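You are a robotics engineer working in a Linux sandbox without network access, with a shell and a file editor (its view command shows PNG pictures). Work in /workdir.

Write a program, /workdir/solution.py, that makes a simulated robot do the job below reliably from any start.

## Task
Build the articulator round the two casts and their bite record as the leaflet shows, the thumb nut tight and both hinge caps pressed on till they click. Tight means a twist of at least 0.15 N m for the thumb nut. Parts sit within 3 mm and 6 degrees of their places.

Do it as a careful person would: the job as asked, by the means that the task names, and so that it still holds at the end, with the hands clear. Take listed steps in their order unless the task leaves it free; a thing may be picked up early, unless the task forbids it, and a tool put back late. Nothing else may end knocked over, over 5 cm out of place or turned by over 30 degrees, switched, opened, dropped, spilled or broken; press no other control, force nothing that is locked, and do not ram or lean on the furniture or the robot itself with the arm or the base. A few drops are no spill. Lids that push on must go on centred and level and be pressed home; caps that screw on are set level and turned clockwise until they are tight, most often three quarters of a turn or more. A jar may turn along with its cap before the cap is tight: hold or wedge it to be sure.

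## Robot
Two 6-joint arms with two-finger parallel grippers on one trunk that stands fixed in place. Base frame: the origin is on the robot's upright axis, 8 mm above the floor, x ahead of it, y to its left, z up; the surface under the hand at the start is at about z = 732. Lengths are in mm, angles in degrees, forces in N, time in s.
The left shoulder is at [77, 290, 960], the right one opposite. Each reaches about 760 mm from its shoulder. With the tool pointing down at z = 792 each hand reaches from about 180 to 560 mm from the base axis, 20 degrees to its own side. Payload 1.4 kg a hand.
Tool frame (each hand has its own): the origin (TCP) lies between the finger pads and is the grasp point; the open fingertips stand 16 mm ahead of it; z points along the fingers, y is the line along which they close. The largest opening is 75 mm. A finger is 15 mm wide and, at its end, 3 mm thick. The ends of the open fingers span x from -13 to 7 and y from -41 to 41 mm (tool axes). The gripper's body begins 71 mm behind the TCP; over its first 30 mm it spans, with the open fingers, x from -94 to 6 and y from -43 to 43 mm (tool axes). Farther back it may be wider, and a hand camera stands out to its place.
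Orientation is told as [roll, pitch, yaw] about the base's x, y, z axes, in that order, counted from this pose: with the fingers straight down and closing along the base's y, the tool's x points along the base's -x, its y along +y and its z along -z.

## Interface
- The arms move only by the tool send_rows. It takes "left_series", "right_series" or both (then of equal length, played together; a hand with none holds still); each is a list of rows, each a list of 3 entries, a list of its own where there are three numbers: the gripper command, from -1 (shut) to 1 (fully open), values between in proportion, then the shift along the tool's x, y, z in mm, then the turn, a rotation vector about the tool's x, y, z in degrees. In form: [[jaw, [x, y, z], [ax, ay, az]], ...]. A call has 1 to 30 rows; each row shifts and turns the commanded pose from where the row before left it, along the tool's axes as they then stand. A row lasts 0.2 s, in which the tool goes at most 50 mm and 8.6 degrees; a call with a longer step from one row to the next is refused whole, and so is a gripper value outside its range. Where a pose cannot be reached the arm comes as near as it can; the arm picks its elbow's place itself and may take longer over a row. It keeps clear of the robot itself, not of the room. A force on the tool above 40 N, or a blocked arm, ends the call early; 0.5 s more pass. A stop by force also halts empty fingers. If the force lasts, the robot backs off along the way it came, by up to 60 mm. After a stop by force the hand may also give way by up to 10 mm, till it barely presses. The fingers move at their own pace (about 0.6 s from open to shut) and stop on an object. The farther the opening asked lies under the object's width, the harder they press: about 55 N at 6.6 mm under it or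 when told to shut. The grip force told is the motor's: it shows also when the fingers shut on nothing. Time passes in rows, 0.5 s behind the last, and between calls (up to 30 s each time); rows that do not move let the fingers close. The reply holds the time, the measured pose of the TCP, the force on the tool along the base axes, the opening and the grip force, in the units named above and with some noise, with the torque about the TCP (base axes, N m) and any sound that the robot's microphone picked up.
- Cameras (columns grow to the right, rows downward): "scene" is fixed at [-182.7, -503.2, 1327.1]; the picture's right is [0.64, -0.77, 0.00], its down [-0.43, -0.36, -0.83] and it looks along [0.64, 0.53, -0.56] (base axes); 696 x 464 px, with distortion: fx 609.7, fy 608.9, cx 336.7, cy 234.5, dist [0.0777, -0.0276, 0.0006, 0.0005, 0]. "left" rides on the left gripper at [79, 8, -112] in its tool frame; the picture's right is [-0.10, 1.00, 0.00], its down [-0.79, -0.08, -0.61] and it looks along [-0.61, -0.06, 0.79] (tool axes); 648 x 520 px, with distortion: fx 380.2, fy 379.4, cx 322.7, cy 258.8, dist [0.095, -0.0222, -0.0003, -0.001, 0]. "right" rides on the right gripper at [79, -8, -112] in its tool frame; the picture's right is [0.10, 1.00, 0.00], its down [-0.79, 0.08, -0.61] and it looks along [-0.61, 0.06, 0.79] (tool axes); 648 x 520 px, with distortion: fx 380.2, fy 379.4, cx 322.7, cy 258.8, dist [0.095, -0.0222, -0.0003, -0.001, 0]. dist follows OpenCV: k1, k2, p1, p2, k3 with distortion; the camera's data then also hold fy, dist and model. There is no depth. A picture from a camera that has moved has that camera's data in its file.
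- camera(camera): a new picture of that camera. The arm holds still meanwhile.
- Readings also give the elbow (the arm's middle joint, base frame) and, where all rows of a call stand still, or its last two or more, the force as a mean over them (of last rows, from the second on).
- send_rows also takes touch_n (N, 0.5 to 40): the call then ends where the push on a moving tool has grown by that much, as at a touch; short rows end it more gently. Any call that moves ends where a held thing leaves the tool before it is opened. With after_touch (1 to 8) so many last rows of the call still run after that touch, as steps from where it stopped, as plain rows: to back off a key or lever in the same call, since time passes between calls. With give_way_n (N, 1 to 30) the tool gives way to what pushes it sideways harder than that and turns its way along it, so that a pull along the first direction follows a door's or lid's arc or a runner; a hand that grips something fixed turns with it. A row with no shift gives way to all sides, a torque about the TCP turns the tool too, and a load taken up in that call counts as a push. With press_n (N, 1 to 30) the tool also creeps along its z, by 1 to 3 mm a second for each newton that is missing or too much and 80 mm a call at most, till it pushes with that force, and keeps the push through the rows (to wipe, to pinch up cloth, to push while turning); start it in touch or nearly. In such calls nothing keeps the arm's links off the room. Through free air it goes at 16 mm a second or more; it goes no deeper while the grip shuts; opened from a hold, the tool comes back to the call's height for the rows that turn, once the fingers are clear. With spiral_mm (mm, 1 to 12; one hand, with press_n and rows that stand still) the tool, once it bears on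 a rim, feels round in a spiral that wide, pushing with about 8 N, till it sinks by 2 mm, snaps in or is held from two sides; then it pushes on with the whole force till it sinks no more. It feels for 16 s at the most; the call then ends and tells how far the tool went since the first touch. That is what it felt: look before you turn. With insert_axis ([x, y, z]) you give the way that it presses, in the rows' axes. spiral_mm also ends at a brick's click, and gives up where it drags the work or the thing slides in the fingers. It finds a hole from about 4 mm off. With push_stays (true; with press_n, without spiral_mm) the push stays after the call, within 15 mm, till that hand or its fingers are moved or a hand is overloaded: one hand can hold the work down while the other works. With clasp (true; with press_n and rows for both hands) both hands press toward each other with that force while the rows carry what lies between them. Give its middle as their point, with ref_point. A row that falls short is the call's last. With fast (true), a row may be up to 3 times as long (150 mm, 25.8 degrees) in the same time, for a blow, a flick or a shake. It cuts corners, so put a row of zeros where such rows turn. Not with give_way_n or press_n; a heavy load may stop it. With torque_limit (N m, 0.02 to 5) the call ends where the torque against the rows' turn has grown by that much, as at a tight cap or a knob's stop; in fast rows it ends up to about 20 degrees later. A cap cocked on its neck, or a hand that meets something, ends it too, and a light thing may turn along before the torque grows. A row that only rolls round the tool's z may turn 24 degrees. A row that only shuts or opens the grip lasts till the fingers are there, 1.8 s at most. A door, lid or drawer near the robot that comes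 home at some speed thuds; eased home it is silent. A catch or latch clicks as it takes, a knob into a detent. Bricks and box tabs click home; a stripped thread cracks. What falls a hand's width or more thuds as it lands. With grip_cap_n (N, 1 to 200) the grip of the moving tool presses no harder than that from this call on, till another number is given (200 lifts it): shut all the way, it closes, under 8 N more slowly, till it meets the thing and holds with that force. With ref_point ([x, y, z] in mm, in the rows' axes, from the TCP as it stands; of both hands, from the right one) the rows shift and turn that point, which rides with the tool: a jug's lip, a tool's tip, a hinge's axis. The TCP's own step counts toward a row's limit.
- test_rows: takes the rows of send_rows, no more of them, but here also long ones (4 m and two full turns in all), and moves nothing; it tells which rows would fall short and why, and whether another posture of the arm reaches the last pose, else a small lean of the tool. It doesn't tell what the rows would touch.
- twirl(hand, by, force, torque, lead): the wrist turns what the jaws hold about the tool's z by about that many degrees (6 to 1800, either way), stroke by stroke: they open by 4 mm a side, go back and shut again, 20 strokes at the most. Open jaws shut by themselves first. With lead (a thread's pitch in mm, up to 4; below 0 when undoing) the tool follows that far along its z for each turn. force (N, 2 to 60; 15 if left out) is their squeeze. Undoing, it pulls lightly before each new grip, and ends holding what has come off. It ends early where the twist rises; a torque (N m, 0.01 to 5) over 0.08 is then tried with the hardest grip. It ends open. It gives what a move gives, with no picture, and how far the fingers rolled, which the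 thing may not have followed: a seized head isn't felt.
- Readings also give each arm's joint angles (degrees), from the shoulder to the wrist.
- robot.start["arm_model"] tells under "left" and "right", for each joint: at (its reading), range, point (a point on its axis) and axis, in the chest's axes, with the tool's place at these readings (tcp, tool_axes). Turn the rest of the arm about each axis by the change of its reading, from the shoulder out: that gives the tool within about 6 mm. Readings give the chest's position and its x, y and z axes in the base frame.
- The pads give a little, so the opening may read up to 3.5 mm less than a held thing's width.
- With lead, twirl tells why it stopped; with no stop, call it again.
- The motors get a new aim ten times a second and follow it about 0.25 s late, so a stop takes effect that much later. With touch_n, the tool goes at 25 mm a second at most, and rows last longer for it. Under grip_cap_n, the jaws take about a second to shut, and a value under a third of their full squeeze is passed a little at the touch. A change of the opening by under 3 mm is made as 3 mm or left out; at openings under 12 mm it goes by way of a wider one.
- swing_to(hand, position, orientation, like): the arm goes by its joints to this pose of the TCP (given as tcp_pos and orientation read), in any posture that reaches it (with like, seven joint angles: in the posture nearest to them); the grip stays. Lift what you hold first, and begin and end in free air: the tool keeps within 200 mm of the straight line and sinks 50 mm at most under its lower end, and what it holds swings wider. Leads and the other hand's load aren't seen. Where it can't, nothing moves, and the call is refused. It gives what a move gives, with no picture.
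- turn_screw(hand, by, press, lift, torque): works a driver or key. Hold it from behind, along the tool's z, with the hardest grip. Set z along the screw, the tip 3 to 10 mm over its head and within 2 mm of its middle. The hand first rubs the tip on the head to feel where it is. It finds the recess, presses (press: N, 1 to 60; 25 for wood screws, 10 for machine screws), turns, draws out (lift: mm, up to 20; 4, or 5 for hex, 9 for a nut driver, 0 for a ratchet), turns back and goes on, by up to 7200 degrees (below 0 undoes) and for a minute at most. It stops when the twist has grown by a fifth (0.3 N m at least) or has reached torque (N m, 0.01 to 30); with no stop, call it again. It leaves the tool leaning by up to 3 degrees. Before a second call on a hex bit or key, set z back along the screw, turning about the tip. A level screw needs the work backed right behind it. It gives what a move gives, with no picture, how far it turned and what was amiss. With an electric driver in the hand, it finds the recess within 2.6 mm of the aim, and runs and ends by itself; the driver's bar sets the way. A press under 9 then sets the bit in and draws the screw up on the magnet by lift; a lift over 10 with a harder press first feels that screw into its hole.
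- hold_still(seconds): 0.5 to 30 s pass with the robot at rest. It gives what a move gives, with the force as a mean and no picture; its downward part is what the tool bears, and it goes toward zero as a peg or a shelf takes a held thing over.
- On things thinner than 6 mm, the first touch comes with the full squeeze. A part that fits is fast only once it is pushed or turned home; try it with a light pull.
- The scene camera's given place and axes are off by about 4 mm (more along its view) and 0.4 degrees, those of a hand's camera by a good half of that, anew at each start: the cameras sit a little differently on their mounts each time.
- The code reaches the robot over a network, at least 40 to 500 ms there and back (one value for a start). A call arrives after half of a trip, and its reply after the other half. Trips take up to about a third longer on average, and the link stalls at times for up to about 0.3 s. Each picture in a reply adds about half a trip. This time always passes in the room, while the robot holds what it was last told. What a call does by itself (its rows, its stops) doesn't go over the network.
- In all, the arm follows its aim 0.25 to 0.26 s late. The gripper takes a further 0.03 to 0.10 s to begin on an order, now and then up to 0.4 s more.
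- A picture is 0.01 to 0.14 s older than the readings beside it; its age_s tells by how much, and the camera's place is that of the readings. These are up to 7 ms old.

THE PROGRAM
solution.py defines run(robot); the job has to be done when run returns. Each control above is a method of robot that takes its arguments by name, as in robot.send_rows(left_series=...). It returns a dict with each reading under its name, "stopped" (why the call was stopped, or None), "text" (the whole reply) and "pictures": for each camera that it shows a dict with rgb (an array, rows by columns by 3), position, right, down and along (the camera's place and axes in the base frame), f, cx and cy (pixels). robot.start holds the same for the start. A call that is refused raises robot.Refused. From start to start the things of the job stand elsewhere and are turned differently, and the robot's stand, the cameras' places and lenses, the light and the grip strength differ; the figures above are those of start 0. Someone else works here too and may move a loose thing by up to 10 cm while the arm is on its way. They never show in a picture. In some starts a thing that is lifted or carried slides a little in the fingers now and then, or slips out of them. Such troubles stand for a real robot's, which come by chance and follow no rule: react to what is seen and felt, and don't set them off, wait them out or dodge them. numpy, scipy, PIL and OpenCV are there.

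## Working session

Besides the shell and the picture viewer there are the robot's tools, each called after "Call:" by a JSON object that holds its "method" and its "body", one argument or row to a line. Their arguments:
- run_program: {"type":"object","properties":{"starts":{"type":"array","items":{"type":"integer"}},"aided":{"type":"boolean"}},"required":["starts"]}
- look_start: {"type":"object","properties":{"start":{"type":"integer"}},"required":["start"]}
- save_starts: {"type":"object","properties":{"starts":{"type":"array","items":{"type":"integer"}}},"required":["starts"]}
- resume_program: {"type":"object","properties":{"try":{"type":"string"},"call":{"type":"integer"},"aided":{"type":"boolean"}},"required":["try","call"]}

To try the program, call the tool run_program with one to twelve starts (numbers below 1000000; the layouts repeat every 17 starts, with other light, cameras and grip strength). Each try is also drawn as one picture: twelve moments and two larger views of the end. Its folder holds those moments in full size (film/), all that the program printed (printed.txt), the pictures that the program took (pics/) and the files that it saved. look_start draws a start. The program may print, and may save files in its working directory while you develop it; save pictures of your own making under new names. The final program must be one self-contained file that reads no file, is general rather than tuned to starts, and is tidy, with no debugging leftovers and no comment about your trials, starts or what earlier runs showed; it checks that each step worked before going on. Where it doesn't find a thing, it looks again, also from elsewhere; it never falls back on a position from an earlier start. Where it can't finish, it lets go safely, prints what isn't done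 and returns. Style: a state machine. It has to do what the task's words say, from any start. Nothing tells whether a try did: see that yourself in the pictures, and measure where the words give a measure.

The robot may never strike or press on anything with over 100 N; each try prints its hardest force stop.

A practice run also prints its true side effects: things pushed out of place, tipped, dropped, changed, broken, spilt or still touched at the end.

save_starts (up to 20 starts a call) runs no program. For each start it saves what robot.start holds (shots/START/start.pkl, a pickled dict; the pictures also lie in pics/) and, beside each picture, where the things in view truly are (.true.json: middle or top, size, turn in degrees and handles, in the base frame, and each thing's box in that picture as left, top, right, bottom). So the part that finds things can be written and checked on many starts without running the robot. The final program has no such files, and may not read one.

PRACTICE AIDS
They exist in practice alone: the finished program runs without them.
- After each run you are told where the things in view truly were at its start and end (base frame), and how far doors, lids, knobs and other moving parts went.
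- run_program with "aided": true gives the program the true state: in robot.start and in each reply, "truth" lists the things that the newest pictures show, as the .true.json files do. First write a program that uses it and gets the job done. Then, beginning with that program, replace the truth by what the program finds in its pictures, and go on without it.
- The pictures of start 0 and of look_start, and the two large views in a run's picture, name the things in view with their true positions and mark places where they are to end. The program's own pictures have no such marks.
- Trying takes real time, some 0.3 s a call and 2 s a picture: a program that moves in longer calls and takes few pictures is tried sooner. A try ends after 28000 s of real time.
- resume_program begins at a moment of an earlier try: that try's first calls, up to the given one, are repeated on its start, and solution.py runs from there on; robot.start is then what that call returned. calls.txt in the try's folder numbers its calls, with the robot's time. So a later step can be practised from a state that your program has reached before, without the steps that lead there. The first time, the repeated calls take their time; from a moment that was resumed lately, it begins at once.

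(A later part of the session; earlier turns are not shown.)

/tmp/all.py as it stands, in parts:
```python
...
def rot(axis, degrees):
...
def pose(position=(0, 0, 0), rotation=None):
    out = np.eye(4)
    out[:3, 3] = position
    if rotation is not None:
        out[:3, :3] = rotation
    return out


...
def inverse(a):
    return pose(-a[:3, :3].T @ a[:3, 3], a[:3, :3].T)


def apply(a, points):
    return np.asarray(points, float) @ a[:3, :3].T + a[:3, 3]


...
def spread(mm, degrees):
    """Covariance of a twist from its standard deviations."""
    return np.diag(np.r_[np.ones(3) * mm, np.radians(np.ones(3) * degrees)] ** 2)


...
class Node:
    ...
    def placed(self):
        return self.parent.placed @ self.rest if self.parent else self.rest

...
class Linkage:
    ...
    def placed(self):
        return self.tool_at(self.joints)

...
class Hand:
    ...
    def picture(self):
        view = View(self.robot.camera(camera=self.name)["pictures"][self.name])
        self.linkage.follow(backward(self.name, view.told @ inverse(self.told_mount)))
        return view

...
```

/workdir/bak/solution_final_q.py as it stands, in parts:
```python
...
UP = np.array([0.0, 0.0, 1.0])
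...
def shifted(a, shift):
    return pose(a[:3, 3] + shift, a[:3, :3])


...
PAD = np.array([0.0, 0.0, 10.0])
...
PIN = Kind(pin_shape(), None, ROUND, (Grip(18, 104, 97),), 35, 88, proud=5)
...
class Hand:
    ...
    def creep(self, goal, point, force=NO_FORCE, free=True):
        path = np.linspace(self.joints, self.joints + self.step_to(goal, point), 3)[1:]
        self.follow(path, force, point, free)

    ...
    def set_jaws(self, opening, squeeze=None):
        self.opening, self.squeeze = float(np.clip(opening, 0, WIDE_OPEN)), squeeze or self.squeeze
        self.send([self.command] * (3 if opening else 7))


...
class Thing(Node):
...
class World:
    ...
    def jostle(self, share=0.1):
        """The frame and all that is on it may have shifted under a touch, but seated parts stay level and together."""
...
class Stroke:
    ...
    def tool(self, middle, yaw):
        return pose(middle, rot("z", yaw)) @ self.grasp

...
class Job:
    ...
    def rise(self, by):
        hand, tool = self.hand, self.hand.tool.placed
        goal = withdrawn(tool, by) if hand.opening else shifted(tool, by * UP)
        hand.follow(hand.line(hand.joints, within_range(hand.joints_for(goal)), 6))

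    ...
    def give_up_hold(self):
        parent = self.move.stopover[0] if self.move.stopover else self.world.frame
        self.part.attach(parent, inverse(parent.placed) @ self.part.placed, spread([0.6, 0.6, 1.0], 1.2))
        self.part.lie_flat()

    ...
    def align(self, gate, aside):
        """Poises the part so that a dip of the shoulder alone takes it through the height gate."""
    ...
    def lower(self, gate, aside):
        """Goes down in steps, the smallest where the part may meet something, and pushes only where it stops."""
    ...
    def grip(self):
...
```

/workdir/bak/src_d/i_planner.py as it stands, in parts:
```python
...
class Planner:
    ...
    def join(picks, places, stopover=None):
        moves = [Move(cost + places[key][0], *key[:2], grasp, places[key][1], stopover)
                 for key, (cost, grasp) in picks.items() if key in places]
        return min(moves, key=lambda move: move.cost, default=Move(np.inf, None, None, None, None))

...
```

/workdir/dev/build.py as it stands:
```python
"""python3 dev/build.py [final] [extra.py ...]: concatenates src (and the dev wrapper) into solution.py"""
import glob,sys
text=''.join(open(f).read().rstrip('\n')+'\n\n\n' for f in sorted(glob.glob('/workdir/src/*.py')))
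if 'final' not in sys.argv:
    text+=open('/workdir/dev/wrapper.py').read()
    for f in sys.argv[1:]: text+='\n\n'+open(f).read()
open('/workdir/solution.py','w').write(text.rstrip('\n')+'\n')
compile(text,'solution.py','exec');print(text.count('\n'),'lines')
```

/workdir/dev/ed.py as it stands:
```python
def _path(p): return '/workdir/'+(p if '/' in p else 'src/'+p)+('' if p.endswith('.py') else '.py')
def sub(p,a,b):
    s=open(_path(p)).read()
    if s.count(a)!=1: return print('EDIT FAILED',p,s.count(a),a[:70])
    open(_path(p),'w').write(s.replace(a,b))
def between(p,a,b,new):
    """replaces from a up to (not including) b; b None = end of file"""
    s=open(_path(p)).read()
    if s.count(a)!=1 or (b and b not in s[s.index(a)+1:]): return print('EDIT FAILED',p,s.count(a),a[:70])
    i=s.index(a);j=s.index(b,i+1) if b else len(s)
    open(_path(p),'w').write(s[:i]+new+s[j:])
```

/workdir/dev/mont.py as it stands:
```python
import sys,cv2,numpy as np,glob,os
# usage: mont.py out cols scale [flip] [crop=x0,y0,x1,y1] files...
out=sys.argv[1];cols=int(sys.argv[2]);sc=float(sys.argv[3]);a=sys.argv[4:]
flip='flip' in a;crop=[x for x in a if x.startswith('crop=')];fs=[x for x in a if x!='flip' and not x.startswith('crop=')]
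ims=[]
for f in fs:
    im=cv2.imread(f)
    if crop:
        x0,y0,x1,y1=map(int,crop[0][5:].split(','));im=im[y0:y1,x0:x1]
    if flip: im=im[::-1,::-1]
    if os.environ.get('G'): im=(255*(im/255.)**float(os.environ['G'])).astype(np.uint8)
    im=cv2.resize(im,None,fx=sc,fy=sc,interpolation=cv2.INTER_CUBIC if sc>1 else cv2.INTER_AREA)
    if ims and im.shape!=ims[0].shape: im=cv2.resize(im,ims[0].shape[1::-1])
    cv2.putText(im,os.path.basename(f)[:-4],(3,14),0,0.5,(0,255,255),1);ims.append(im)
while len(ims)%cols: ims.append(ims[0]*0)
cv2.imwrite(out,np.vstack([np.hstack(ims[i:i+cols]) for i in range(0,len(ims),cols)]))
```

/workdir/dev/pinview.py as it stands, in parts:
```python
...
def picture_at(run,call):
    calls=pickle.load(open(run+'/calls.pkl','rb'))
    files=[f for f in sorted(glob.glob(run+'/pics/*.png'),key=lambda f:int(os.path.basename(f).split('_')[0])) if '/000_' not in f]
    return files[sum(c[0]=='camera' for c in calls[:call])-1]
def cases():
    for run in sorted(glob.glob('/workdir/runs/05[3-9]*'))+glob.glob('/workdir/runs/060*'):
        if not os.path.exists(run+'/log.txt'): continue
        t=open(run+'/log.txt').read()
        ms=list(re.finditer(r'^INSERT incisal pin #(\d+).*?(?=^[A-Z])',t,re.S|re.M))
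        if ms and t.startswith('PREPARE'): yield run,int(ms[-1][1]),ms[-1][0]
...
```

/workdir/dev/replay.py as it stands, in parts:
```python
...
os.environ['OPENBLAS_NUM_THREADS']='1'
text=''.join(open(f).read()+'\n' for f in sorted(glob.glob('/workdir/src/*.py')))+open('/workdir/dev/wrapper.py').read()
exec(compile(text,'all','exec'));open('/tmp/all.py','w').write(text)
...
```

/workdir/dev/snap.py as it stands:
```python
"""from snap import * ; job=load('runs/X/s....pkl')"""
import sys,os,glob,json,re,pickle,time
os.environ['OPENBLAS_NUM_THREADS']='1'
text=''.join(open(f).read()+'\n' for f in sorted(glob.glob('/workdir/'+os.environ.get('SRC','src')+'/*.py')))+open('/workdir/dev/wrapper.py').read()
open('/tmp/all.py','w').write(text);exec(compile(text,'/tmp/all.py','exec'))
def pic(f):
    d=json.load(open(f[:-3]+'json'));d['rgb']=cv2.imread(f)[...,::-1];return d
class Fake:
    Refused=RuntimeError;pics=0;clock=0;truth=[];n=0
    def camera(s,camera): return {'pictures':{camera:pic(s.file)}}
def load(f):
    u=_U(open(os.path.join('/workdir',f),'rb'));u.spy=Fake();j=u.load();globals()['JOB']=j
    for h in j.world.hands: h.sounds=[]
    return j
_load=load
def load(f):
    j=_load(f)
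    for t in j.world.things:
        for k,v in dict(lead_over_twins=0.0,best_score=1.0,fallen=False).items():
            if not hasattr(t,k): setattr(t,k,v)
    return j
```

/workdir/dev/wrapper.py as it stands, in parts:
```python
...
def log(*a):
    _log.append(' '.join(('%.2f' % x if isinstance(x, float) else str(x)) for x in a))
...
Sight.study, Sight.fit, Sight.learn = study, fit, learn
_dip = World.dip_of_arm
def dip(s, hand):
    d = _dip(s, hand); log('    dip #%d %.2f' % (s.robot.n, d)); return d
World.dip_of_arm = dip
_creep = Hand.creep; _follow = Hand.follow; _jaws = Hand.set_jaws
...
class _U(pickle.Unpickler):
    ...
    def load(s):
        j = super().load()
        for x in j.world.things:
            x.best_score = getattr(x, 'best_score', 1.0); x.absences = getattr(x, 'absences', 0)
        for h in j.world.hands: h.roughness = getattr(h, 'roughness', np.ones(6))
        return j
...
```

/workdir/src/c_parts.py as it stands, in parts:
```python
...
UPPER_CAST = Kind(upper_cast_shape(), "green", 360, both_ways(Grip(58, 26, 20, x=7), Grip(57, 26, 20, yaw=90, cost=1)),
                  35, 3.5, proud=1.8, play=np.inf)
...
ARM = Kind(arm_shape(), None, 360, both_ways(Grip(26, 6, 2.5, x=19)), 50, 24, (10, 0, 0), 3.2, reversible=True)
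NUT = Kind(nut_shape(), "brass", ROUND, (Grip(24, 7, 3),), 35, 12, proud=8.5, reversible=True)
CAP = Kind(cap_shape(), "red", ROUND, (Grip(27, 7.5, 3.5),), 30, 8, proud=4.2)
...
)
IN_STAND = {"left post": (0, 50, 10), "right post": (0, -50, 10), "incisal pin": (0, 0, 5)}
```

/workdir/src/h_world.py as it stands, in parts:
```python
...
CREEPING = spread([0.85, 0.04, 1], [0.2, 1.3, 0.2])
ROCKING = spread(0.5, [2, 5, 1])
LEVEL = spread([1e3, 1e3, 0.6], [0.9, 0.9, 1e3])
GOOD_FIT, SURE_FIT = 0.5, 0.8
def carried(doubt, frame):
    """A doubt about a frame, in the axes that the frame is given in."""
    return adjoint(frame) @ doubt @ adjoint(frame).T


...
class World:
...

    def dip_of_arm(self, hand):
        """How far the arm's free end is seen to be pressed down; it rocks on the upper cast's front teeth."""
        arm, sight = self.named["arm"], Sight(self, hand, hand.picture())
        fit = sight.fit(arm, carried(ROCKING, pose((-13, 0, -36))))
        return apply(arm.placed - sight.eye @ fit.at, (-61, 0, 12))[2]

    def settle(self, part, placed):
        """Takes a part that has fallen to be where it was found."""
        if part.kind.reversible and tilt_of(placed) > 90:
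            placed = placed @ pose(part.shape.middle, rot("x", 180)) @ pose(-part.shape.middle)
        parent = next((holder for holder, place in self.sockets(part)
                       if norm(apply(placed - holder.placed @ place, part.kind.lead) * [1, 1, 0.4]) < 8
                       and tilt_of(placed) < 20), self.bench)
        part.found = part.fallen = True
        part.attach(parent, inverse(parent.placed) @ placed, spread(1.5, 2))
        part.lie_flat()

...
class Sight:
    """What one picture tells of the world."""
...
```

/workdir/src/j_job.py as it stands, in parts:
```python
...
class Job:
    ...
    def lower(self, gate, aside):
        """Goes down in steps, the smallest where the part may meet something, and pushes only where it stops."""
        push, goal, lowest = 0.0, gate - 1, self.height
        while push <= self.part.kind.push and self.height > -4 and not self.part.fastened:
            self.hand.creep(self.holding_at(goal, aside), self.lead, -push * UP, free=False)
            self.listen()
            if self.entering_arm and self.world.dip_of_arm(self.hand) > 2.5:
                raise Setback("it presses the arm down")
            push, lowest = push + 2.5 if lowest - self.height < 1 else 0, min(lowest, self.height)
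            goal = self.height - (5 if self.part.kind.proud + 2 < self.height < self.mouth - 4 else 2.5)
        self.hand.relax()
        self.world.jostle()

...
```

```bash
cd /workdir && cat > /tmp/e.py <<'EOF'
from ed import *
between('h_world','    def dip_of_arm(','    def settle(self, part','''    def tipping(self, hand):
        """By how many degrees the arm, with all that is fastened to it, is seen to tip over the front teeth."""
        sight, angles = Sight(self, hand, hand.picture()), []
        for part in self.parts:
            if part.kind in (UPPER_CAST, ARM, NUT, CAP):
                fit = sight.fit(part, carried(TIPPING, inverse(part.rest) @ pose(FRONT_TEETH)))
                if fit.score > GOOD_FIT and fit.seen > 0.3:
                    way = np.cross(part.middle - apply(self.frame.placed, FRONT_TEETH), self.frame.placed[:3, 1])
                    angles.append(np.degrees((apply(sight.eye @ fit.at, part.shape.middle) - part.middle) @ way / (way @ way)))
        return angles

''')
sub('h_world','ROCKING = spread(0.5, [2, 5, 1])','TIPPING = spread(0.3, [2, 6, 1])')
sub('c_parts','IN_STAND = {','FRONT_TEETH = (-14, 0, 66)\nIN_STAND = {')
sub('dev/wrapper.py',"""_dip = World.dip_of_arm
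def dip(s, hand):
    d = _dip(s, hand); log('    dip #%d %.2f' % (s.robot.n, d)); return d
World.dip_of_arm = dip""","""_dip = World.tipping
def dip(s, hand):
    d = _dip(s, hand); log('    tipping #%d' % s.robot.n, d); return d
World.tipping = dip""")
EOF
dev/py /tmp/e.py
cat > dev/pindip.py <<'EOF'
from pinview import *
os.chdir('/tmp')
for run,n,text in cases():
    j=load('%s/s%04d_insert.pkl'%(run,n));w=j.world;h=j.hand;r=w.robot
    r.file=picture_at(run,n);out=[]
    top={p:p.rest for p in w.parts if p.kind in (UPPER_CAST,ARM,NUT,CAP)};P=pose(FRONT_TEETH);t=time.process_time()
    for a in (0,4,9,15):
        for p in top: p.rest=P@pose(rotation=rot('y',a)@rot('x',a/4))@inverse(P)@top[p]
        out.append(' '.join('%.1f'%x for x in np.atleast_1d(w.tipping(h))))
    print(run[-4:],'t%d'%j.move.tilt,' | '.join(out),'%.1fs'%((time.process_time()-t)/4))
EOF
dev/py pindip.py
```

```text
4002 t24 0.3 0.4 0.0 -0.2 -0.1 | 4.2 4.5 4.1 3.3 4.3 | 8.1 9.7 9.3 7.4 9.9 | 14.7 15.8 12.3 16.5 0.5s
4006 t36 1.6 -0.3 -0.2 0.1 | 5.7 3.8 3.2 4.5 | 6.0 9.0 7.4 9.9 | 13.5 15.4 12.2 0.5s
1002 t24 0.3 -0.0 -0.3 | 4.4 4.0 3.2 | 9.6 9.3 7.4 | 15.9 12.4 0.4s
1015 t36 0.4 0.1 -0.0 0.2 | 3.6 4.3 4.2 3.5 4.6 | 8.1 9.5 9.5 7.7 10.2 | 13.2 15.9 12.5 0.5s
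1045 t24 1.4 0.4 0.1 -0.7 -0.1 | 5.3 4.5 4.3 2.7 4.3 | 10.2 9.7 9.6 6.9 9.8 | 15.7 18.7 11.8 0.5s
4000 t36 0.7 0.6 -0.9 -0.5 -0.3 | 4.6 4.7 3.1 3.0 4.1 | 7.9 9.9 8.3 7.1 9.5 | 14.9 11.4 14.6 11.9 15.8 0.5s
4002 t24 0.5 0.5 -0.0 -0.1 -0.0 | 4.3 4.7 4.0 3.3 4.4 | 9.2 9.9 9.3 7.6 10.0 | 15.0 13.5 15.8 12.4 0.5s
4005 t44 2.0 -0.1 0.0 0.4 | 6.0 3.9 3.5 4.6 | 5.9 9.1 7.7 | 15.4 12.7 0.3s
rt50 t54 -0.1 -0.0 | 4.0 3.5 | 9.3 7.8 | 15.7 12.7 0.2s
5000 t24 0.1 0.1 0.1 -0.0 -0.1 | 3.8 4.2 4.1 3.5 4.0 | 8.3 9.4 9.4 7.7 9.0 | 13.8 15.9 12.6 0.5s
5001 t36 0.1 2.7 -0.4 -0.2 -0.2 | 4.0 3.7 3.6 3.2 4.2 | 8.7 11.7 8.8 7.3 9.6 | 14.3 13.2 15.2 12.1 15.8 0.5s
5002 t36 -0.1 0.9 -0.3 -0.2 -0.3 | 3.8 4.9 3.7 3.2 4.1 | 8.5 10.1 8.9 7.3 9.6 | 14.1 15.3 12.1 16.1 0.5s
5003 t24 0.1 0.1 -0.3 -0.3 -0.4 | 4.0 4.2 3.7 3.1 4.0 | 8.8 9.4 8.9 7.3 9.6 | 14.4 12.1 15.3 12.1 16.2 0.5s
5004 t24 0.3 0.0 0.2 -0.0 -0.4 | 4.2 3.9 4.3 3.5 3.8 | 9.0 9.0 9.5 7.7 9.3 | 14.8 16.0 12.7 0.5s
5005 t36 0.1 1.8 -0.1 -0.1 0.1 | 4.1 5.8 4.0 3.4 4.5 | 8.9 8.0 9.2 7.6 9.9 | 14.5 11.0 15.6 12.4 16.1 0.5s
5006 t24 0.4 0.3 -0.3 -0.6 0.2 | 4.3 4.5 3.8 2.9 4.6 | 9.1 9.7 9.0 7.1 10.1 | 15.0 15.5 12.0 0.5s
5007 t24 -0.4 0.1 -0.4 | 3.7 4.1 3.1 | 8.7 9.4 7.4 | 10.0 15.8 12.5 0.5s
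5008 t36 1.6 -0.3 -0.0 0.2 | 5.7 3.7 3.4 4.6 | 8.4 10.8 8.9 7.6 9.9 | 14.0 10.3 15.3 12.4 0.4s
5009 t36 -0.2 -0.0 -0.2 0.5 | 2.8 4.0 3.3 4.8 | 7.7 9.2 7.5 10.0 | 13.9 15.6 12.4 0.5s
5010 t36 -0.1 -0.5 -0.4 | 2.6 3.5 3.0 | 7.7 8.7 7.2 | 15.1 12.1 0.4s
5011 t36 0.3 -0.4 -0.4 -0.1 | 3.8 4.1 3.6 3.1 4.3 | 8.4 7.2 8.8 7.3 9.7 | 13.8 15.2 12.1 0.5s
5012 t24 -0.7 0.0 0.1 -0.2 | 3.1 4.0 4.2 3.3 | 8.9 9.1 9.4 7.5 | 14.5 16.0 12.5 0.5s
5013 t36 2.3 0.6 0.4 1.4 | 6.3 4.7 3.9 5.7 | 9.8 10.0 8.1 10.9 | 16.4 12.9 0.5s
5014 t12 0.1 -0.1 -0.0 -0.2 0.1 | 4.1 4.0 4.0 3.1 4.3 | 9.1 9.3 9.4 6.6 9.5 | 14.8 14.2 16.4 11.5 15.6 0.4s
5015 t24 0.4 0.1 -0.3 | 3.2 4.5 4.2 3.2 | 8.3 9.7 9.4 7.4 | 14.0 15.9 12.4 0.5s
5016 t24 0.0 -0.0 -0.2 | 2.6 4.1 4.0 3.2 | 8.1 9.2 9.3 7.5 | 13.8 15.7 12.5 0.5s
5019 t36 -0.3 0.3 -0.5 -0.4 -0.1 | 3.6 4.4 3.5 3.0 4.3 | 8.4 9.5 8.7 7.2 9.7 | 14.0 15.1 12.0 16.1 0.5s
5014 t12 0.5 -1.7 -0.0 -0.4 0.1 | 4.5 2.4 4.0 3.0 4.3 | 9.4 7.6 9.4 6.9 9.6 | 15.2 11.2 16.5 11.6 15.8 0.4s
5031 t24 0.9 -0.3 -0.3 -0.4 0.6 | 4.8 3.8 3.8 3.0 5.0 | 9.7 9.0 9.1 7.2 10.3 | 15.5 15.9 12.0 0.5s
```

```bash
cd /workdir && cat > /tmp/e.py <<'EOF'
from ed import *
between('h_world','    def tipping(','    def settle(self, part','''    def tipping(self, hand):
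        """By how many degrees the arm, with all that is fastened to it, is seen to tip over the front teeth."""
        sight, pivot, angles = Sight(self, hand, hand.picture()), self.frame.placed @ pose(FRONT_TEETH), []
        for part in (part for part in self.parts if part.kind in (UPPER_CAST, ARM, NUT, CAP)):
            fit = sight.fit(part, carried(TIPPING, inverse(part.placed) @ pivot))
            if fit.score > GOOD_FIT and fit.seen > 0.3:
                way = np.cross(part.middle - pivot[:3, 3], pivot[:3, 1])
                angles.append((apply(sight.eye @ fit.at, part.shape.middle) - part.middle) @ way / (way @ way))
        return np.degrees(np.median(angles or [0.0]))

''')
sub('j_job','self.world.dip_of_arm(self.hand) > 2.5','self.world.tipping(self.hand) > 2.2')
EOF
dev/py /tmp/e.py
cat > dev/x_pin.py <<'EOF'
# test harness: (1) the upper cast is left 7 mm off its seat, unbeknown; (2) the pin is first pushed onto the rim; (3) it is pulled out and put in again
import random
_release, _insert, _true_up = Job.release, Job.insert, Job.true_up
def release(self):
    rng = random.Random(int(self.robot.start['left_tcp_pos'][0] * 10))
    if self.part.kind is UPPER_CAST and not self.move.stopover and not hasattr(self, 'shoved'):
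        self.shoved = True
        self.give_up_hold(); a = rng.uniform(0, 6.3); by = 8 * np.array([np.cos(a), np.sin(a), 0]); t = self.hand.tool.placed
        print('SHOVE upper cast', by.round(1))
        for d in (3 * UP, by + 3 * UP, by + 3 * UP, by): self.hand.creep(shifted(t, d), PAD, free=False)
        self.hand.set_jaws(self.move.grip.opening); self.rise(50); self.part.set_on = True
        return self.choose
    return _release(self)
def insert(self):
    if self.part.kind is PIN and not self.move.stopover and getattr(self, 'rims', 0) < 1:
        self.rims = 1; a = random.Random(int(self.robot.start['left_tcp_pos'][1] * 10)).uniform(0, 6.3); aside = (2.5 * np.cos(a), 2.5 * np.sin(a))
        object.__setattr__(PIN, 'push', 7.5)
        try: self.align(self.mouth, aside); self.lower(self.mouth, aside); print('RIM test: no alarm, height %.1f' % self.height)
        finally: object.__setattr__(PIN, 'push', 2.5)
    return _insert(self)
def true_up(self):
    if self.part.kind is PIN and getattr(self, 'again', 0) < 3:
        self.again = getattr(self, 'again', 0) + 1
        self.rise(50); self.rise(self.mouth + 15 - self.height); self.world.jostle(0.5)
        return self.bring
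    return _true_up(self)
Job.release, Job.insert, Job.true_up = release, insert, true_up
EOF
python3 dev/build.py dev/x_pin.py; rm -rf bak/src_r; cp -r src bak/src_r
```

```text
2968 lines
```

Call:
{"method": "run_program", "body": {
  "starts": [6003,6021,6022,6027],
  "aided": true
}}

```text
start 6003: the program ran to its end; ended at 2066 s after 1018 calls; force stops 0; side effects: none; picture: runs/063_start6003/film.png
truly, at the start (base frame, mm): incisal table middle [363.0, 120.0, 759.0], turned 28.0 degrees; mounting plate middle [459.0, 166.0, 758.0], turned -92.0 degrees; yellow lower cast middle [439.0, 263.0, 768.0], turned 55.0 degrees; bite record middle [325.0, 293.0, 754.0], turned 116.0 degrees; green upper cast middle [549.0, 162.0, 779.0], turned -101.0 degrees; fork post middle [563.0, -285.0, 815.0], turned -94.0 degrees; fork post middle [556.0, -385.0, 815.0], turned -94.0 degrees; articulator arm middle [405.0, -202.0, 754.0], turned -97.0 degrees; incisal pin middle [560.0, -337.0, 811.0], turned -94.0 degrees; hinge cap middle [470.0, -313.0, 756.0], turned 94.0 degrees; hinge cap middle [481.0, -450.0, 756.0], turned -65.0 degrees; thumb nut middle [308.0, -66.0, 755.0], turned 131.0 degrees; articulator frame middle [447.0, -7.0, 762.0], turned -94.0 degrees; disinfectant spray bottle middle [522.0, -664.0, 1031.0], turned -94.0 degrees; disinfectant spray bottle trigger middle [524.0, -633.0, 1099.0], turned to -0.0 degrees (shut 0.0, open 20.0); post stand middle [560.0, -335.0, 763.0], turned -94.0 degrees
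truly, at the end (base frame, mm): incisal table middle [385.0, -3.0, 769.0], turned 23.0 degrees; mounting plate middle [456.0, -7.0, 768.0], turned -95.0 degrees; yellow lower cast middle [456.0, -7.0, 791.0], turned -96.0 degrees; bite record middle [453.0, -7.0, 812.0], turned -94.0 degrees; green upper cast middle [454.0, -7.0, 844.0], turned -93.0 degrees; fork post middle [517.0, 43.0, 813.0], turned -94.0 degrees; fork post middle [509.0, -66.0, 813.0], turned -95.0 degrees; articulator arm middle [446.0, -6.0, 856.0], turned -94.0 degrees; incisal pin middle [385.0, -2.0, 831.0], turned -6.0 degrees; hinge cap middle [517.0, 43.0, 871.0], turned 133.0 degrees; hinge cap middle [509.0, -66.0, 871.0], turned -14.0 degrees; thumb nut middle [455.0, -7.0, 869.0], turned 127.0 degrees; model tongue middle [475.0, 488.0, 770.0], turned -94.0 degrees; model molar middle [404.0, 585.0, 778.0], turned -94.0 degrees; model incisor middle [456.0, 581.0, 780.0], turned -94.0 degrees; disinfectant spray bottle trigger middle [524.0, -633.0, 1099.0], turned to -0.0 degrees (shut 0.0, open 20.0)
truly, parts that move: disinfectant spray bottle trigger turns from 0 (shut) to 20 (open) degrees: -0 at the start, -0 to -0 on the way, -0 at the end
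SHOVE upper cast [7.7 2.2 0. ]
the thumb nut stands against a twist of 0.54 N m
the left cap has clicked
the right cap has clicked
insert, incisal pin: it presses the arm down
calls 1018 pics 212 clock 2066 cpu 194

start 6021: the program ran to its end; ended at 3555 s after 1633 calls; force stops 0; side effects: none; picture: runs/063_start6021/film.png
truly, at the start (base frame, mm): incisal table middle [423.0, 180.0, 757.0], turned -90.0 degrees; mounting plate middle [619.0, 318.0, 756.0], turned 123.0 degrees; yellow lower cast middle [513.0, 386.0, 765.0], turned -58.0 degrees; bite record middle [477.0, 270.0, 751.0], turned 47.0 degrees; green upper cast middle [566.0, 172.0, 776.0], turned -118.0 degrees; fork post middle [554.0, -94.0, 813.0], turned -97.0 degrees; fork post middle [541.0, -193.0, 813.0], turned -97.0 degrees; articulator arm middle [450.0, -306.0, 752.0], turned 92.0 degrees; incisal pin middle [548.0, -145.0, 808.0], turned -97.0 degrees; hinge cap middle [436.0, -87.0, 753.0], turned -163.0 degrees; hinge cap middle [383.0, -184.0, 753.0], turned 162.0 degrees; thumb nut middle [370.0, -73.0, 753.0], turned 155.0 degrees; post stand middle [547.0, -144.0, 761.0], turned -97.0 degrees; articulator frame middle [529.0, 44.0, 760.0], turned -97.0 degrees
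truly, at the end (base frame, mm): incisal table middle [467.0, 51.0, 767.0], turned -96.0 degrees; mounting plate middle [538.0, 44.0, 766.0], turned 83.0 degrees; yellow lower cast middle [537.0, 44.0, 788.0], turned -98.0 degrees; bite record middle [534.0, 44.0, 810.0], turned 82.0 degrees; green upper cast middle [536.0, 45.0, 841.0], turned -98.0 degrees; fork post middle [600.0, 92.0, 811.0], turned -96.0 degrees; fork post middle [589.0, -17.0, 811.0], turned -96.0 degrees; articulator arm middle [527.0, 45.0, 854.0], turned -96.0 degrees; incisal pin middle [467.0, 51.0, 828.0], turned -65.0 degrees; hinge cap middle [600.0, 92.0, 868.0], turned -130.0 degrees; hinge cap middle [589.0, -17.0, 868.0], turned -179.0 degrees; thumb nut middle [537.0, 45.0, 867.0], turned -110.0 degrees; disinfectant spray bottle trigger middle [579.0, -585.0, 1096.0], turned to -0.0 degrees (shut 0.0, open 20.0); disinfectant spray bottle middle [575.0, -615.0, 1028.0], turned -97.0 degrees; model tongue middle [579.0, 537.0, 767.0], turned -97.0 degrees; post stand middle [545.0, -142.0, 761.0], turned -97.0 degrees
truly, parts that move: disinfectant spray bottle trigger turns from 0 (shut) to 20 (open) degrees: -0 at the start, -0 to -0 on the way, -0 at the end
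bring, upper cast: stopped: stopped in row 8 (left hand): the held thing left the tool; the commanded pose is now the measured one
approach, upper cast: it is no longer there
SHOVE upper cast [3.2 7.3 0. ]
the bite record has been knocked off its seat
the upper cast has been knocked off its seat
grip, upper cast: it is not between the fingers
bring, thumb nut: stopped: stopped in row 5 (left hand): the held thing left the tool; the commanded pose is now the measured one
the thumb nut stands against a twist of 0.56 N m
the left cap has clicked
the right cap has clicked
RIM test: no alarm, height -0.8
calls 1633 pics 371 clock 3555 cpu 583

start 6022: the program ran to its end; ended at 2235 s after 1011 calls; force stops 0; side effects: none; picture: runs/063_start6022/film.png
truly, at the start (base frame, mm): incisal table middle [659.0, 384.0, 753.0], turned 149.0 degrees; mounting plate middle [490.0, 428.0, 752.0], turned 76.0 degrees; yellow lower cast middle [530.0, 248.0, 762.0], turned 56.0 degrees; bite record middle [337.0, 382.0, 747.0], turned -79.0 degrees; green upper cast middle [356.0, 252.0, 772.0], turned -41.0 degrees; fork post middle [546.0, -159.0, 809.0], turned -80.0 degrees; fork post middle [564.0, -258.0, 809.0], turned -80.0 degrees; articulator arm middle [382.0, -86.0, 748.0], turned -65.0 degrees; incisal pin middle [556.0, -210.0, 804.0], turned -80.0 degrees; hinge cap middle [696.0, -281.0, 749.0], turned -157.0 degrees; hinge cap middle [421.0, -312.0, 749.0], turned 104.0 degrees; thumb nut middle [538.0, -66.0, 749.0], turned -169.0 degrees; articulator frame middle [450.0, 104.0, 756.0], turned -91.0 degrees; disinfectant spray bottle middle [563.0, -548.0, 1024.0], turned -91.0 degrees; articulator leaflet middle [698.0, 107.0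, 875.0], turned -91.0 degrees; post stand middle [555.0, -208.0, 757.0], turned -80.0 degrees
truly, at the end (base frame, mm): incisal table middle [388.0, 105.0, 763.0], turned 142.0 degrees; mounting plate middle [460.0, 103.0, 762.0], turned 89.0 degrees; yellow lower cast middle [460.0, 103.0, 785.0], turned -92.0 degrees; bite record middle [457.0, 103.0, 806.0], turned -91.0 degrees; green upper cast middle [459.0, 103.0, 838.0], turned -92.0 degrees; fork post middle [517.0, 158.0, 807.0], turned -91.0 degrees; fork post middle [516.0, 48.0, 807.0], turned -91.0 degrees; articulator arm middle [450.0, 104.0, 850.0], turned -91.0 degrees; incisal pin middle [388.0, 105.0, 824.0], turned -34.0 degrees; hinge cap middle [516.0, 48.0, 865.0], turned -146.0 degrees; hinge cap middle [517.0, 158.0, 865.0], turned 177.0 degrees; thumb nut middle [460.0, 103.0, 863.0], turned -165.0 degrees; disinfectant spray bottle middle [563.0, -548.0, 1024.0], turned -91.0 degrees; model tongue middle [450.0, 599.0, 763.0], turned -91.0 degrees; post stand middle [552.0, -209.0, 757.0], turned -80.0 degrees; model canine middle [477.0, 691.0, 775.0], turned -91.0 degrees
truly, parts that move: disinfectant spray bottle trigger turns from 0 (shut) to 20 (open) degrees: -0 at the start, -0 to -0 on the way, -0 at the end
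SHOVE upper cast [-6.6 -4.5  0. ]
the thumb nut stands against a twist of 0.55 N m
the left cap has clicked
the right cap has clicked
RIM test: no alarm, height -0.2
calls 1011 pics 189 clock 2235 cpu 185

start 6027: the program ran to its end; ended at 2007 s after 1121 calls; force stops 0; side effects: none; picture: runs/063_start6027/film.png
truly, at the start (base frame, mm): incisal table middle [262.0, -23.0, 754.0], turned -163.0 degrees; mounting plate middle [280.0, 218.0, 753.0], turned -80.0 degrees; yellow lower cast middle [355.0, 312.0, 763.0], turned 24.0 degrees; bite record middle [453.0, 382.0, 749.0], turned 68.0 degrees; green upper cast middle [481.0, 229.0, 774.0], turned -107.0 degrees; fork post middle [510.0, -153.0, 810.0], turned -89.0 degrees; fork post middle [512.0, -253.0, 810.0], turned -89.0 degrees; articulator arm middle [384.0, -87.0, 749.0], turned -89.0 degrees; incisal pin middle [512.0, -205.0, 806.0], turned -89.0 degrees; hinge cap middle [428.0, -190.0, 751.0], turned 178.0 degrees; hinge cap middle [595.0, -211.0, 751.0], turned 22.0 degrees; thumb nut middle [520.0, -78.0, 750.0], turned -18.0 degrees; disinfectant spray bottle middle [522.0, -561.0, 1026.0], turned -91.0 degrees; disinfectant spray bottle trigger middle [522.0, -531.0, 1094.0], turned to -0.0 degrees (shut 0.0, open 20.0); articulator frame middle [410.0, 91.0, 757.0], turned -91.0 degrees; post stand middle [511.0, -203.0, 758.0], turned -89.0 degrees
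truly, at the end (base frame, mm): incisal table middle [348.0, 91.0, 764.0], turned -138.0 degrees; mounting plate middle [419.0, 91.0, 763.0], turned -92.0 degrees; yellow lower cast middle [418.0, 90.0, 786.0], turned -91.0 degrees; bite record middle [415.0, 90.0, 807.0], turned -91.0 degrees; green upper cast middle [417.0, 91.0, 839.0], turned -92.0 degrees; fork post middle [476.0, 145.0, 808.0], turned -91.0 degrees; fork post middle [475.0, 35.0, 808.0], turned -92.0 degrees; articulator arm middle [408.0, 91.0, 851.0], turned -91.0 degrees; incisal pin middle [347.0, 92.0, 826.0], turned -47.0 degrees; hinge cap middle [476.0, 145.0, 866.0], turned -157.0 degrees; hinge cap middle [475.0, 35.0, 866.0], turned 30.0 degrees; thumb nut middle [418.0, 91.0, 864.0], turned -11.0 degrees; disinfectant spray bottle trigger middle [522.0, -531.0, 1094.0], turned to -0.0 degrees (shut 0.0, open 20.0); disinfectant spray bottle middle [522.0, -561.0, 1026.0], turned -91.0 degrees; model tongue middle [409.0, 586.0, 765.0], turned -91.0 degrees; post stand middle [507.0, -203.0, 758.0], turned -89.0 degrees
truly, parts that move: disinfectant spray bottle trigger turns from 0 (shut) to 20 (open) degrees: -0 at the start, -0 to -0 on the way, -0 at the end
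SHOVE upper cast [-2.9  7.5  0. ]
the thumb nut stands against a twist of 0.47 N m
the left cap has clicked
the right cap has clicked
RIM test: no alarm, height 1.0
insert, incisal pin: it presses the arm down
insert, incisal pin: it presses the arm down
calls 1121 pics 220 clock 2007 cpu 200
```

```bash
cd /workdir; python3 dev/build.py final; for r in 6003 6021 6022 6027; do echo == $r; awk '/^(INSERT|RECOVER|TURN_BACK|TAKE_STOCK) incisal pin/{printf "\n%s: ", $1; p=1; next} /^[A-Z]/{p=0} p&&/push/{if ($NF>62) printf "%s%.0f ", ($(NF-2)>0? "*" $(NF-2) ">":""), $NF} p&&/tipping/{printf "[%s] ", $3} p&&/to target/{printf "| "}' runs/063_start$r/log.txt; echo; done
```

```text
2806 lines
== 6003

INSERT: | 88 87 *2.5>87 *5.0>84 [3.29] 
RECOVER: | 
INSERT: | 88 87 *2.5>81 [1.08] 76 [0.54] 72 [0.43] 68 [0.26] 64 [0.15] | 
INSERT: | 88 88 *2.5>87 87 *2.5>87 | | | 88 85 81 [-0.26] 77 [-0.17] 73 [-0.35] 67 [-0.18] 64 | 
INSERT: | 87 84 [0.03] 78 [0.05] 73 [0.11] 68 [0.21] 63 | 
INSERT: | 86 83 [-0.14] 78 [-0.05] 74 [-0.07] 70 [-0.04] 66 [-0.11] 62 | 
== 6021

INSERT: | 88 87 *2.5>78 [1.66] 74 [0.58] 71 [0.45] 68 [0.16] 66 [-0.21] | | 89 88 87 *2.5>82 [0.67] 76 [0.39] 71 [0.41] 69 [0.15] 65 [-0.01] | 
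INSERT: | | | 86 83 [-0.09] 77 [-0.18] 71 [-0.29] 68 [-0.37] 64 | 
INSERT: | | | 85 [-0.09] 81 [0.14] 76 [0.27] 71 [-0.05] 67 [0.04] 65 [0.31] | 
INSERT: | | | 85 81 [0.05] 76 [-0.10] 69 [0.15] 64 [-0.05] | 
== 6022

INSERT: | 86 83 [-0.21] 77 [0.16] 71 [0.28] 64 | | 88 88 *2.5>79 [0.23] 73 [0.30] 68 [0.05] | 
INSERT: | | 93 *2.5>88 86 84 [-0.28] 78 [-0.23] 75 [-0.40] 70 [-0.25] 67 [-0.46] 64 [-0.24] | 
INSERT: | | 91 *2.5>87 87 *2.5>75 [0.58] 69 [0.22] 63 | 
INSERT: | | 91 *2.5>88 87 87 *2.5>81 [-0.05] 76 [-0.20] 71 [-0.18] 69 [-0.24] 67 [-0.21] 64 | 
== 6027

INSERT: | 88 85 [0.07] 82 [-0.06] 77 [0.09] 71 [0.17] 67 [-0.08] 64 [0.12] | 88 85 81 [0.63] 72 [0.81] 66 [0.63] | 
INSERT: | 88 88 *2.5>84 [4.62] 
RECOVER: | 
INSERT: | 88 88 *2.5>86 87 *2.5>77 [0.78] 70 [1.35] 66 [1.10] | 
INSERT: | 87 87 *2.5>86 | 87 87 *2.5>87 | 88 88 *2.5>87 87 *2.5>84 [1.80] 86 *2.5>86 | 88 *2.5>86 86 *2.5>84 [2.95] 
RECOVER: | 
TURN_BACK: 
INSERT: | | 
INSERT: | 88 88 *2.5>85 81 [0.20] 73 [0.34] 66 [0.26] | 
INSERT: | 88 88 *2.5>87 84 [-0.23] 79 [-0.32] 75 [-0.35] 71 [-0.04] 68 [0.21] 66 [-0.38] | 
```

```bash
cd /workdir && grep -nE "^(TAKE_STOCK|VERIFY|RECOVER|SEARCH|GRIP |LOOK_AGAIN|FINISH|CLEAR|DRAW|RELEASE|TURN_BACK)|SETBACK|    now |stopover" runs/063_start6021/log.txt | cut -c1-150 | awk '/RELEASE upper cast/{p=1} p' | head -64; ls -l --time-style=full-iso runs/063_start*/start.pkl runs/063_start*/log.txt runs/061_start600[09]/printed.txt | cut -c30-; uptime
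```

```text
456:RELEASE upper cast #263 t=618 cpu=119
459:VERIFY upper cast #265 t=624 cpu=119
473:    upper cast left Grip(width=57, level=26, low=20, x=0.0, yaw=270, cost=1) tilt -36 cost 14.1 stopover
479:  SETBACK Setback('it is no longer there')
480:RECOVER upper cast #276 t=652 cpu=130
482:LOOK_AGAIN upper cast #277 t=656 cpu=130
498:SEARCH upper cast #288 t=682 cpu=132
523:    now True [424.75 219.75 771.61] tilt 90
527:    upper cast left Grip(width=57, level=26, low=20, x=0.0, yaw=270, cost=1) tilt -66 cost 25.9 stopover
534:GRIP upper cast #312 t=788 cpu=181
571:RELEASE upper cast #335 t=830 cpu=184
574:VERIFY upper cast #337 t=836 cpu=184
587:SEARCH upper cast #344 t=847 cpu=186
611:    now True [512.8  248.55 771.58] tilt 90
615:    upper cast left Grip(width=57, level=26, low=20, x=0.0, yaw=270, cost=1) tilt -39 cost 14.6 stopover
622:GRIP upper cast #367 t=940 cpu=225
662:RELEASE upper cast #391 t=986 cpu=228
665:VERIFY upper cast #393 t=991 cpu=228
679:GRIP upper cast #398 t=1000 cpu=231
730:RELEASE upper cast #427 t=1057 cpu=236
748:GRIP left post #438 t=1083 cpu=239
815:RELEASE left post #485 t=1180 cpu=248
818:VERIFY left post #487 t=1185 cpu=248
834:GRIP right post #494 t=1204 cpu=250
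884:RELEASE right post #530 t=1275 cpu=256
887:VERIFY right post #532 t=1282 cpu=256
901:TAKE_STOCK arm #538 t=1294 cpu=260
918:SEARCH bite record #548 t=1322 cpu=264
945:    now True [394.4  131.47 750.21] tilt 0
949:    bite record left Grip(width=48, level=5.5, low=2.2, x=0.0, yaw=90, cost=0.0) tilt 0 cost 6.3 stopover
957:GRIP bite record #570 t=1395 cpu=282
996:RELEASE bite record #593 t=1438 cpu=284
999:VERIFY bite record #595 t=1443 cpu=284
1016:GRIP bite record #601 t=1455 cpu=286
1068:RELEASE bite record #632 t=1512 cpu=291
1071:VERIFY bite record #634 t=1517 cpu=291
1077:SEARCH upper cast #635 t=1517 cpu=291
1103:    now True [434.89 244.82 767.89] tilt 136
1107:    upper cast left Grip(width=57, level=26, low=20, x=0.0, yaw=270, cost=1) tilt 102 cost 23.1 stopover
1113:GRIP upper cast #657 t=1617 cpu=340
1150:RELEASE upper cast #681 t=1665 cpu=343
1153:VERIFY upper cast #683 t=1672 cpu=343
1166:GRIP upper cast #688 t=1686 cpu=349
1169:  SETBACK Setback('it is not between the fingers')
1170:RECOVER upper cast #690 t=1690 cpu=350
1172:LOOK_AGAIN upper cast #691 t=1693 cpu=350
1190:SEARCH upper cast #703 t=1722 cpu=352
1215:    now True [433.89 216.95 775.14] tilt 69
1226:GRIP upper cast #727 t=1819 cpu=389
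1271:RELEASE upper cast #756 t=1878 cpu=394
1274:VERIFY upper cast #758 t=1884 cpu=394
1281:    arm right Grip(width=26, level=6, low=2.5, x=19, yaw=180.0, cost=0.0) tilt -12 cost 10.6 stopover
1289:GRIP arm #764 t=1899 cpu=396
1322:RELEASE arm #787 t=1940 cpu=399
1325:VERIFY arm #789 t=1945 cpu=399
1339:GRIP arm #796 t=1961 cpu=400
1422:RELEASE arm #853 t=2066 cpu=412
1425:VERIFY arm #855 t=2070 cpu=412
1440:GRIP thumb nut #861 t=2088 cpu=414
1455:  SETBACK Setback('stopped: stopped in row 5 (left hand): the held thing left the tool; the commanded pose is now the measured one')
1456:RECOVER thumb nut #869 t=2104 cpu=415
1459:LOOK_AGAIN thumb nut #872 t=2109 cpu=415
1461:SEARCH thumb nut #872 t=2109 cpu=415
1490:    now True [357.7  -64.95 757.29] tilt 90
32 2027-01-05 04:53:45.539582460 +0000 runs/061_start6000/printed.txt
00 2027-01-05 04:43:33.995544620 +0000 runs/061_start6009/printed.txt
98 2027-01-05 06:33:11.646158278 +0000 runs/063_start6003/log.txt
75 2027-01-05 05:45:23.262700780 +0000 runs/063_start6003/start.pkl
44 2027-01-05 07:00:23.412360566 +0000 runs/063_start6021/log.txt
72 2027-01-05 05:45:23.074991241 +0000 runs/063_start6021/start.pkl
44 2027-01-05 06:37:46.324502780 +0000 runs/063_start6022/log.txt
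49 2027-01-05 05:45:22.899926130 +0000 runs/063_start6022/start.pkl
09 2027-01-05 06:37:24.086212473 +0000 runs/063_start6027/log.txt
78 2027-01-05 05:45:22.740363402 +0000 runs/063_start6027/start.pkl
 07:02:02 up 1 day,  9:23,  0 users,  load average: 0.13, 0.09, 0.09
```

```bash
cd /workdir && for d in runs/061_start600*; do echo $d $(stat -c %y $d/pics/000_left.png | cut -c12-19) $(stat -c %y $(ls -t $d/pics/*.png | tail -4 | head -1) | cut -c12-19) $(stat -c %y $d/printed.txt | cut -c12-19) $(wc -l < $d/calls.txt); done; diff bak/solution_final_q.py solution.py; awk 'length>130' solution.py; python3 -m pyflakes solution.py 2>&1 | head; python3 dev/mont.py /tmp/m.png 2 0.8 $(ls runs/063_start6021/v*.jpg | awk -Fv '$2+0>=632' | head -1) $(ls runs/063_start6021/v*.jpg | awk -Fv -v n=$(grep -m1 -B0 "^VERIFY bite record" runs/063_start6021/log.txt | sed 's/.*#\([0-9]*\).*/\1/') '$2+0>=n' | head -1)
```

```text
runs/061_start6000 00:00:00 00:00:00 04:53:45 1121
runs/061_start6001 00:00:00 00:00:00 04:36:56 805
runs/061_start6002 00:00:00 00:00:00 04:38:02 837
runs/061_start6003 00:00:00 00:00:00 04:53:23 999
runs/061_start6004 00:00:00 00:00:00 04:49:07 962
runs/061_start6005 00:00:00 00:00:00 04:44:23 901
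runs/061_start6006 00:00:00 00:00:00 04:39:37 889
runs/061_start6007 00:00:00 00:00:00 04:42:28 868
runs/061_start6008 00:00:00 00:00:00 04:42:04 888
runs/061_start6009 00:00:00 00:00:00 04:43:33 884
386c386
<     return shape.prism(circle(4, n=16), 0, 95, top=0, foot=0, side=0.7)
---
>     return shape.prism(circle(4, n=16), 0, 95, top=0, foot=2, side=0.7)
427a428
>     push: float = 5.0           # N with which it may be pushed where it stops
464c465
< PIN = Kind(pin_shape(), None, ROUND, (Grip(18, 104, 97),), 35, 88, proud=5)
---
> PIN = Kind(pin_shape(), None, ROUND, (Grip(18, 104, 97),), 35, 88, proud=5, push=2.5)
480a482
> FRONT_TEETH = (-14, 0, 66)
1130a1133
> TIPPING = spread(0.3, [2, 6, 1])
1153c1156
<         self.mishaps = collections.Counter()
---
>         self.absences, self.mishaps = 0, collections.Counter()
1259a1263,1272
>     def tipping(self, hand):
>         """By how many degrees the arm, with all that is fastened to it, is seen to tip over the front teeth."""
>         sight, pivot, angles = Sight(self, hand, hand.picture()), self.frame.placed @ pose(FRONT_TEETH), []
>         for part in (part for part in self.parts if part.kind in (UPPER_CAST, ARM, NUT, CAP)):
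>             fit = sight.fit(part, carried(TIPPING, inverse(part.placed) @ pivot))
>             if fit.score > GOOD_FIT and fit.seen > 0.3:
>                 way = np.cross(part.middle - pivot[:3, 3], pivot[:3, 1])
>                 angles.append((apply(sight.eye @ fit.at, part.shape.middle) - part.middle) @ way / (way @ way))
>         return np.degrees(np.median(angles or [0.0]))
> 
1379,1380c1392,1394
<         elif thing.loose and fit.seen > 0.5 and fit.score < 0.3 and thing is not self.world.leaflet:
<             thing.found = False
---
>         elif fit.seen > 0.5 and fit.score < 0.3 and thing is not self.world.leaflet:
>             thing.found = not thing.loose
>             thing.absences += thing.set_on and self.shows_articulator
1409c1423
<         self.confirmed[thing] = fit.score
---
>         self.confirmed[thing], thing.absences = fit.score, 0
2180a2195,2199
>     def entering_arm(self):
>         """A pin that misses its hole may not be felt to stop, as the arm gives way under it."""
>         return self.part.kind is PIN and not self.move.stopover and 3 < self.mouth - self.height < 24
> 
>     @property
2188a2208,2211
>     @property
>     def disturbed(self):
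>         return any(part.set_on and part.absences > 1 for part in self.world.parts)
> 
2252a2276,2280
>     def look_over_work(self):
>         self.world.jostle()
>         for _ in self.look_round(apply(self.world.frame.placed, (9, 0, 70))):
>             pass
> 
2330c2358
<         while push < 6 and self.height > -4 and not self.part.fastened:
---
>         while push <= self.part.kind.push and self.height > -4 and not self.part.fastened:
2332a2361,2362
>             if self.entering_arm and self.world.tipping(self.hand) > 2.2:
>                 raise Setback("it presses the arm down")
2399a2430,2431
>         if self.disturbed:
>             return self.take_stock
2686,2688c2718,2720
<         world.jostle()
<         for _ in self.look_round(apply(world.frame.placed, (9, 0, 70))):
<             pass
---
>         self.look_over_work()
>         if self.disturbed:
>             return self.take_stock
2724a2757,2769
> 
>     def take_stock(self):
>         """Parts that have been knocked off their seats are fitted anew, unless the nut holds them together."""
>         self.look_over_work()
>         gone = [part for part in self.world.parts if part.set_on and part.absences > 3]
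>         screwed = any(part.kind is NUT and part.fastened for part in gone)
>         for part in self.world.parts:
>             part.absences = 0
>         for part in gone:
>             print(f"the {part.name} has been knocked off its seat")
>             part.found = part.set_on = part.fastened = False
>             part.fallen = True
>         return self.finish if screwed else self.choose
python3.13: No module named pyflakes
```

View /tmp/m.png

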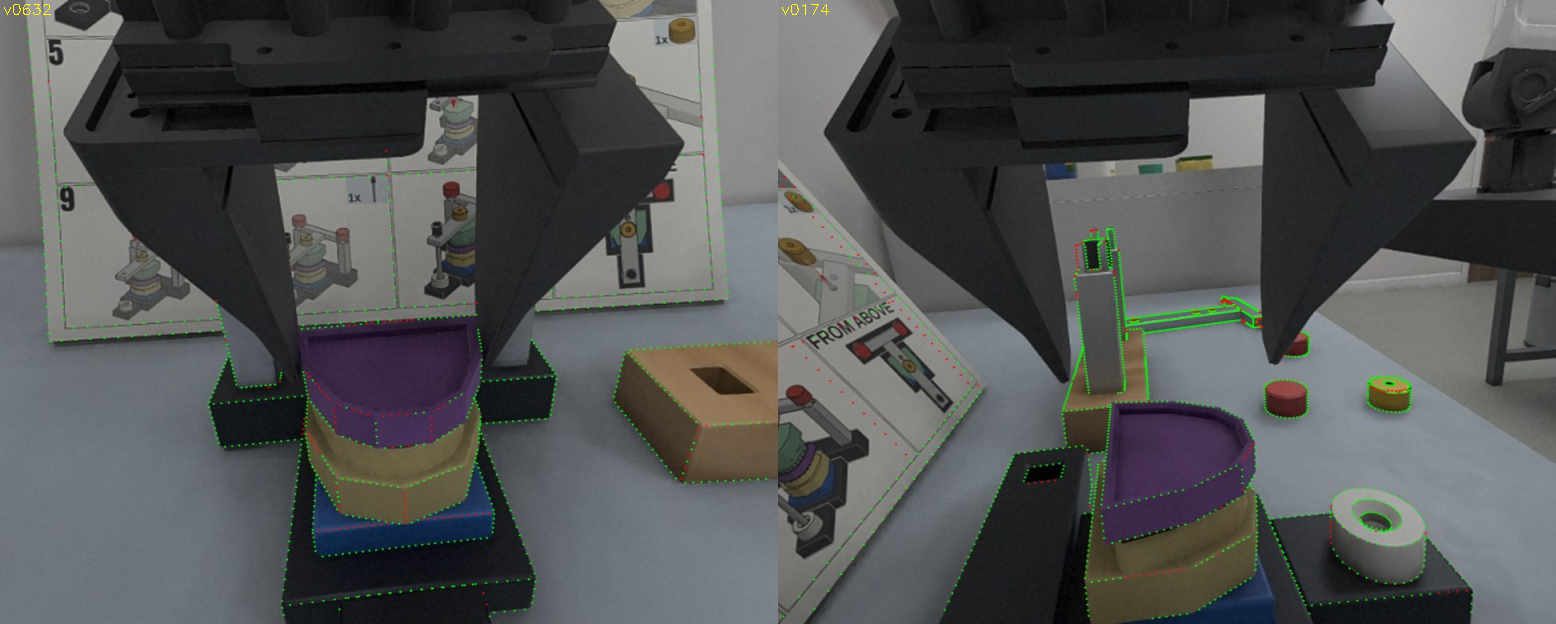

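```bash
cd /workdir && cp solution.py bak/solution_final_r.py && md5sum solution.py && grep -c "pickle\|open(" solution.py
```

```text
89d7a6b7d9cedf13d219fe3fa99dc99e  solution.py
3
```

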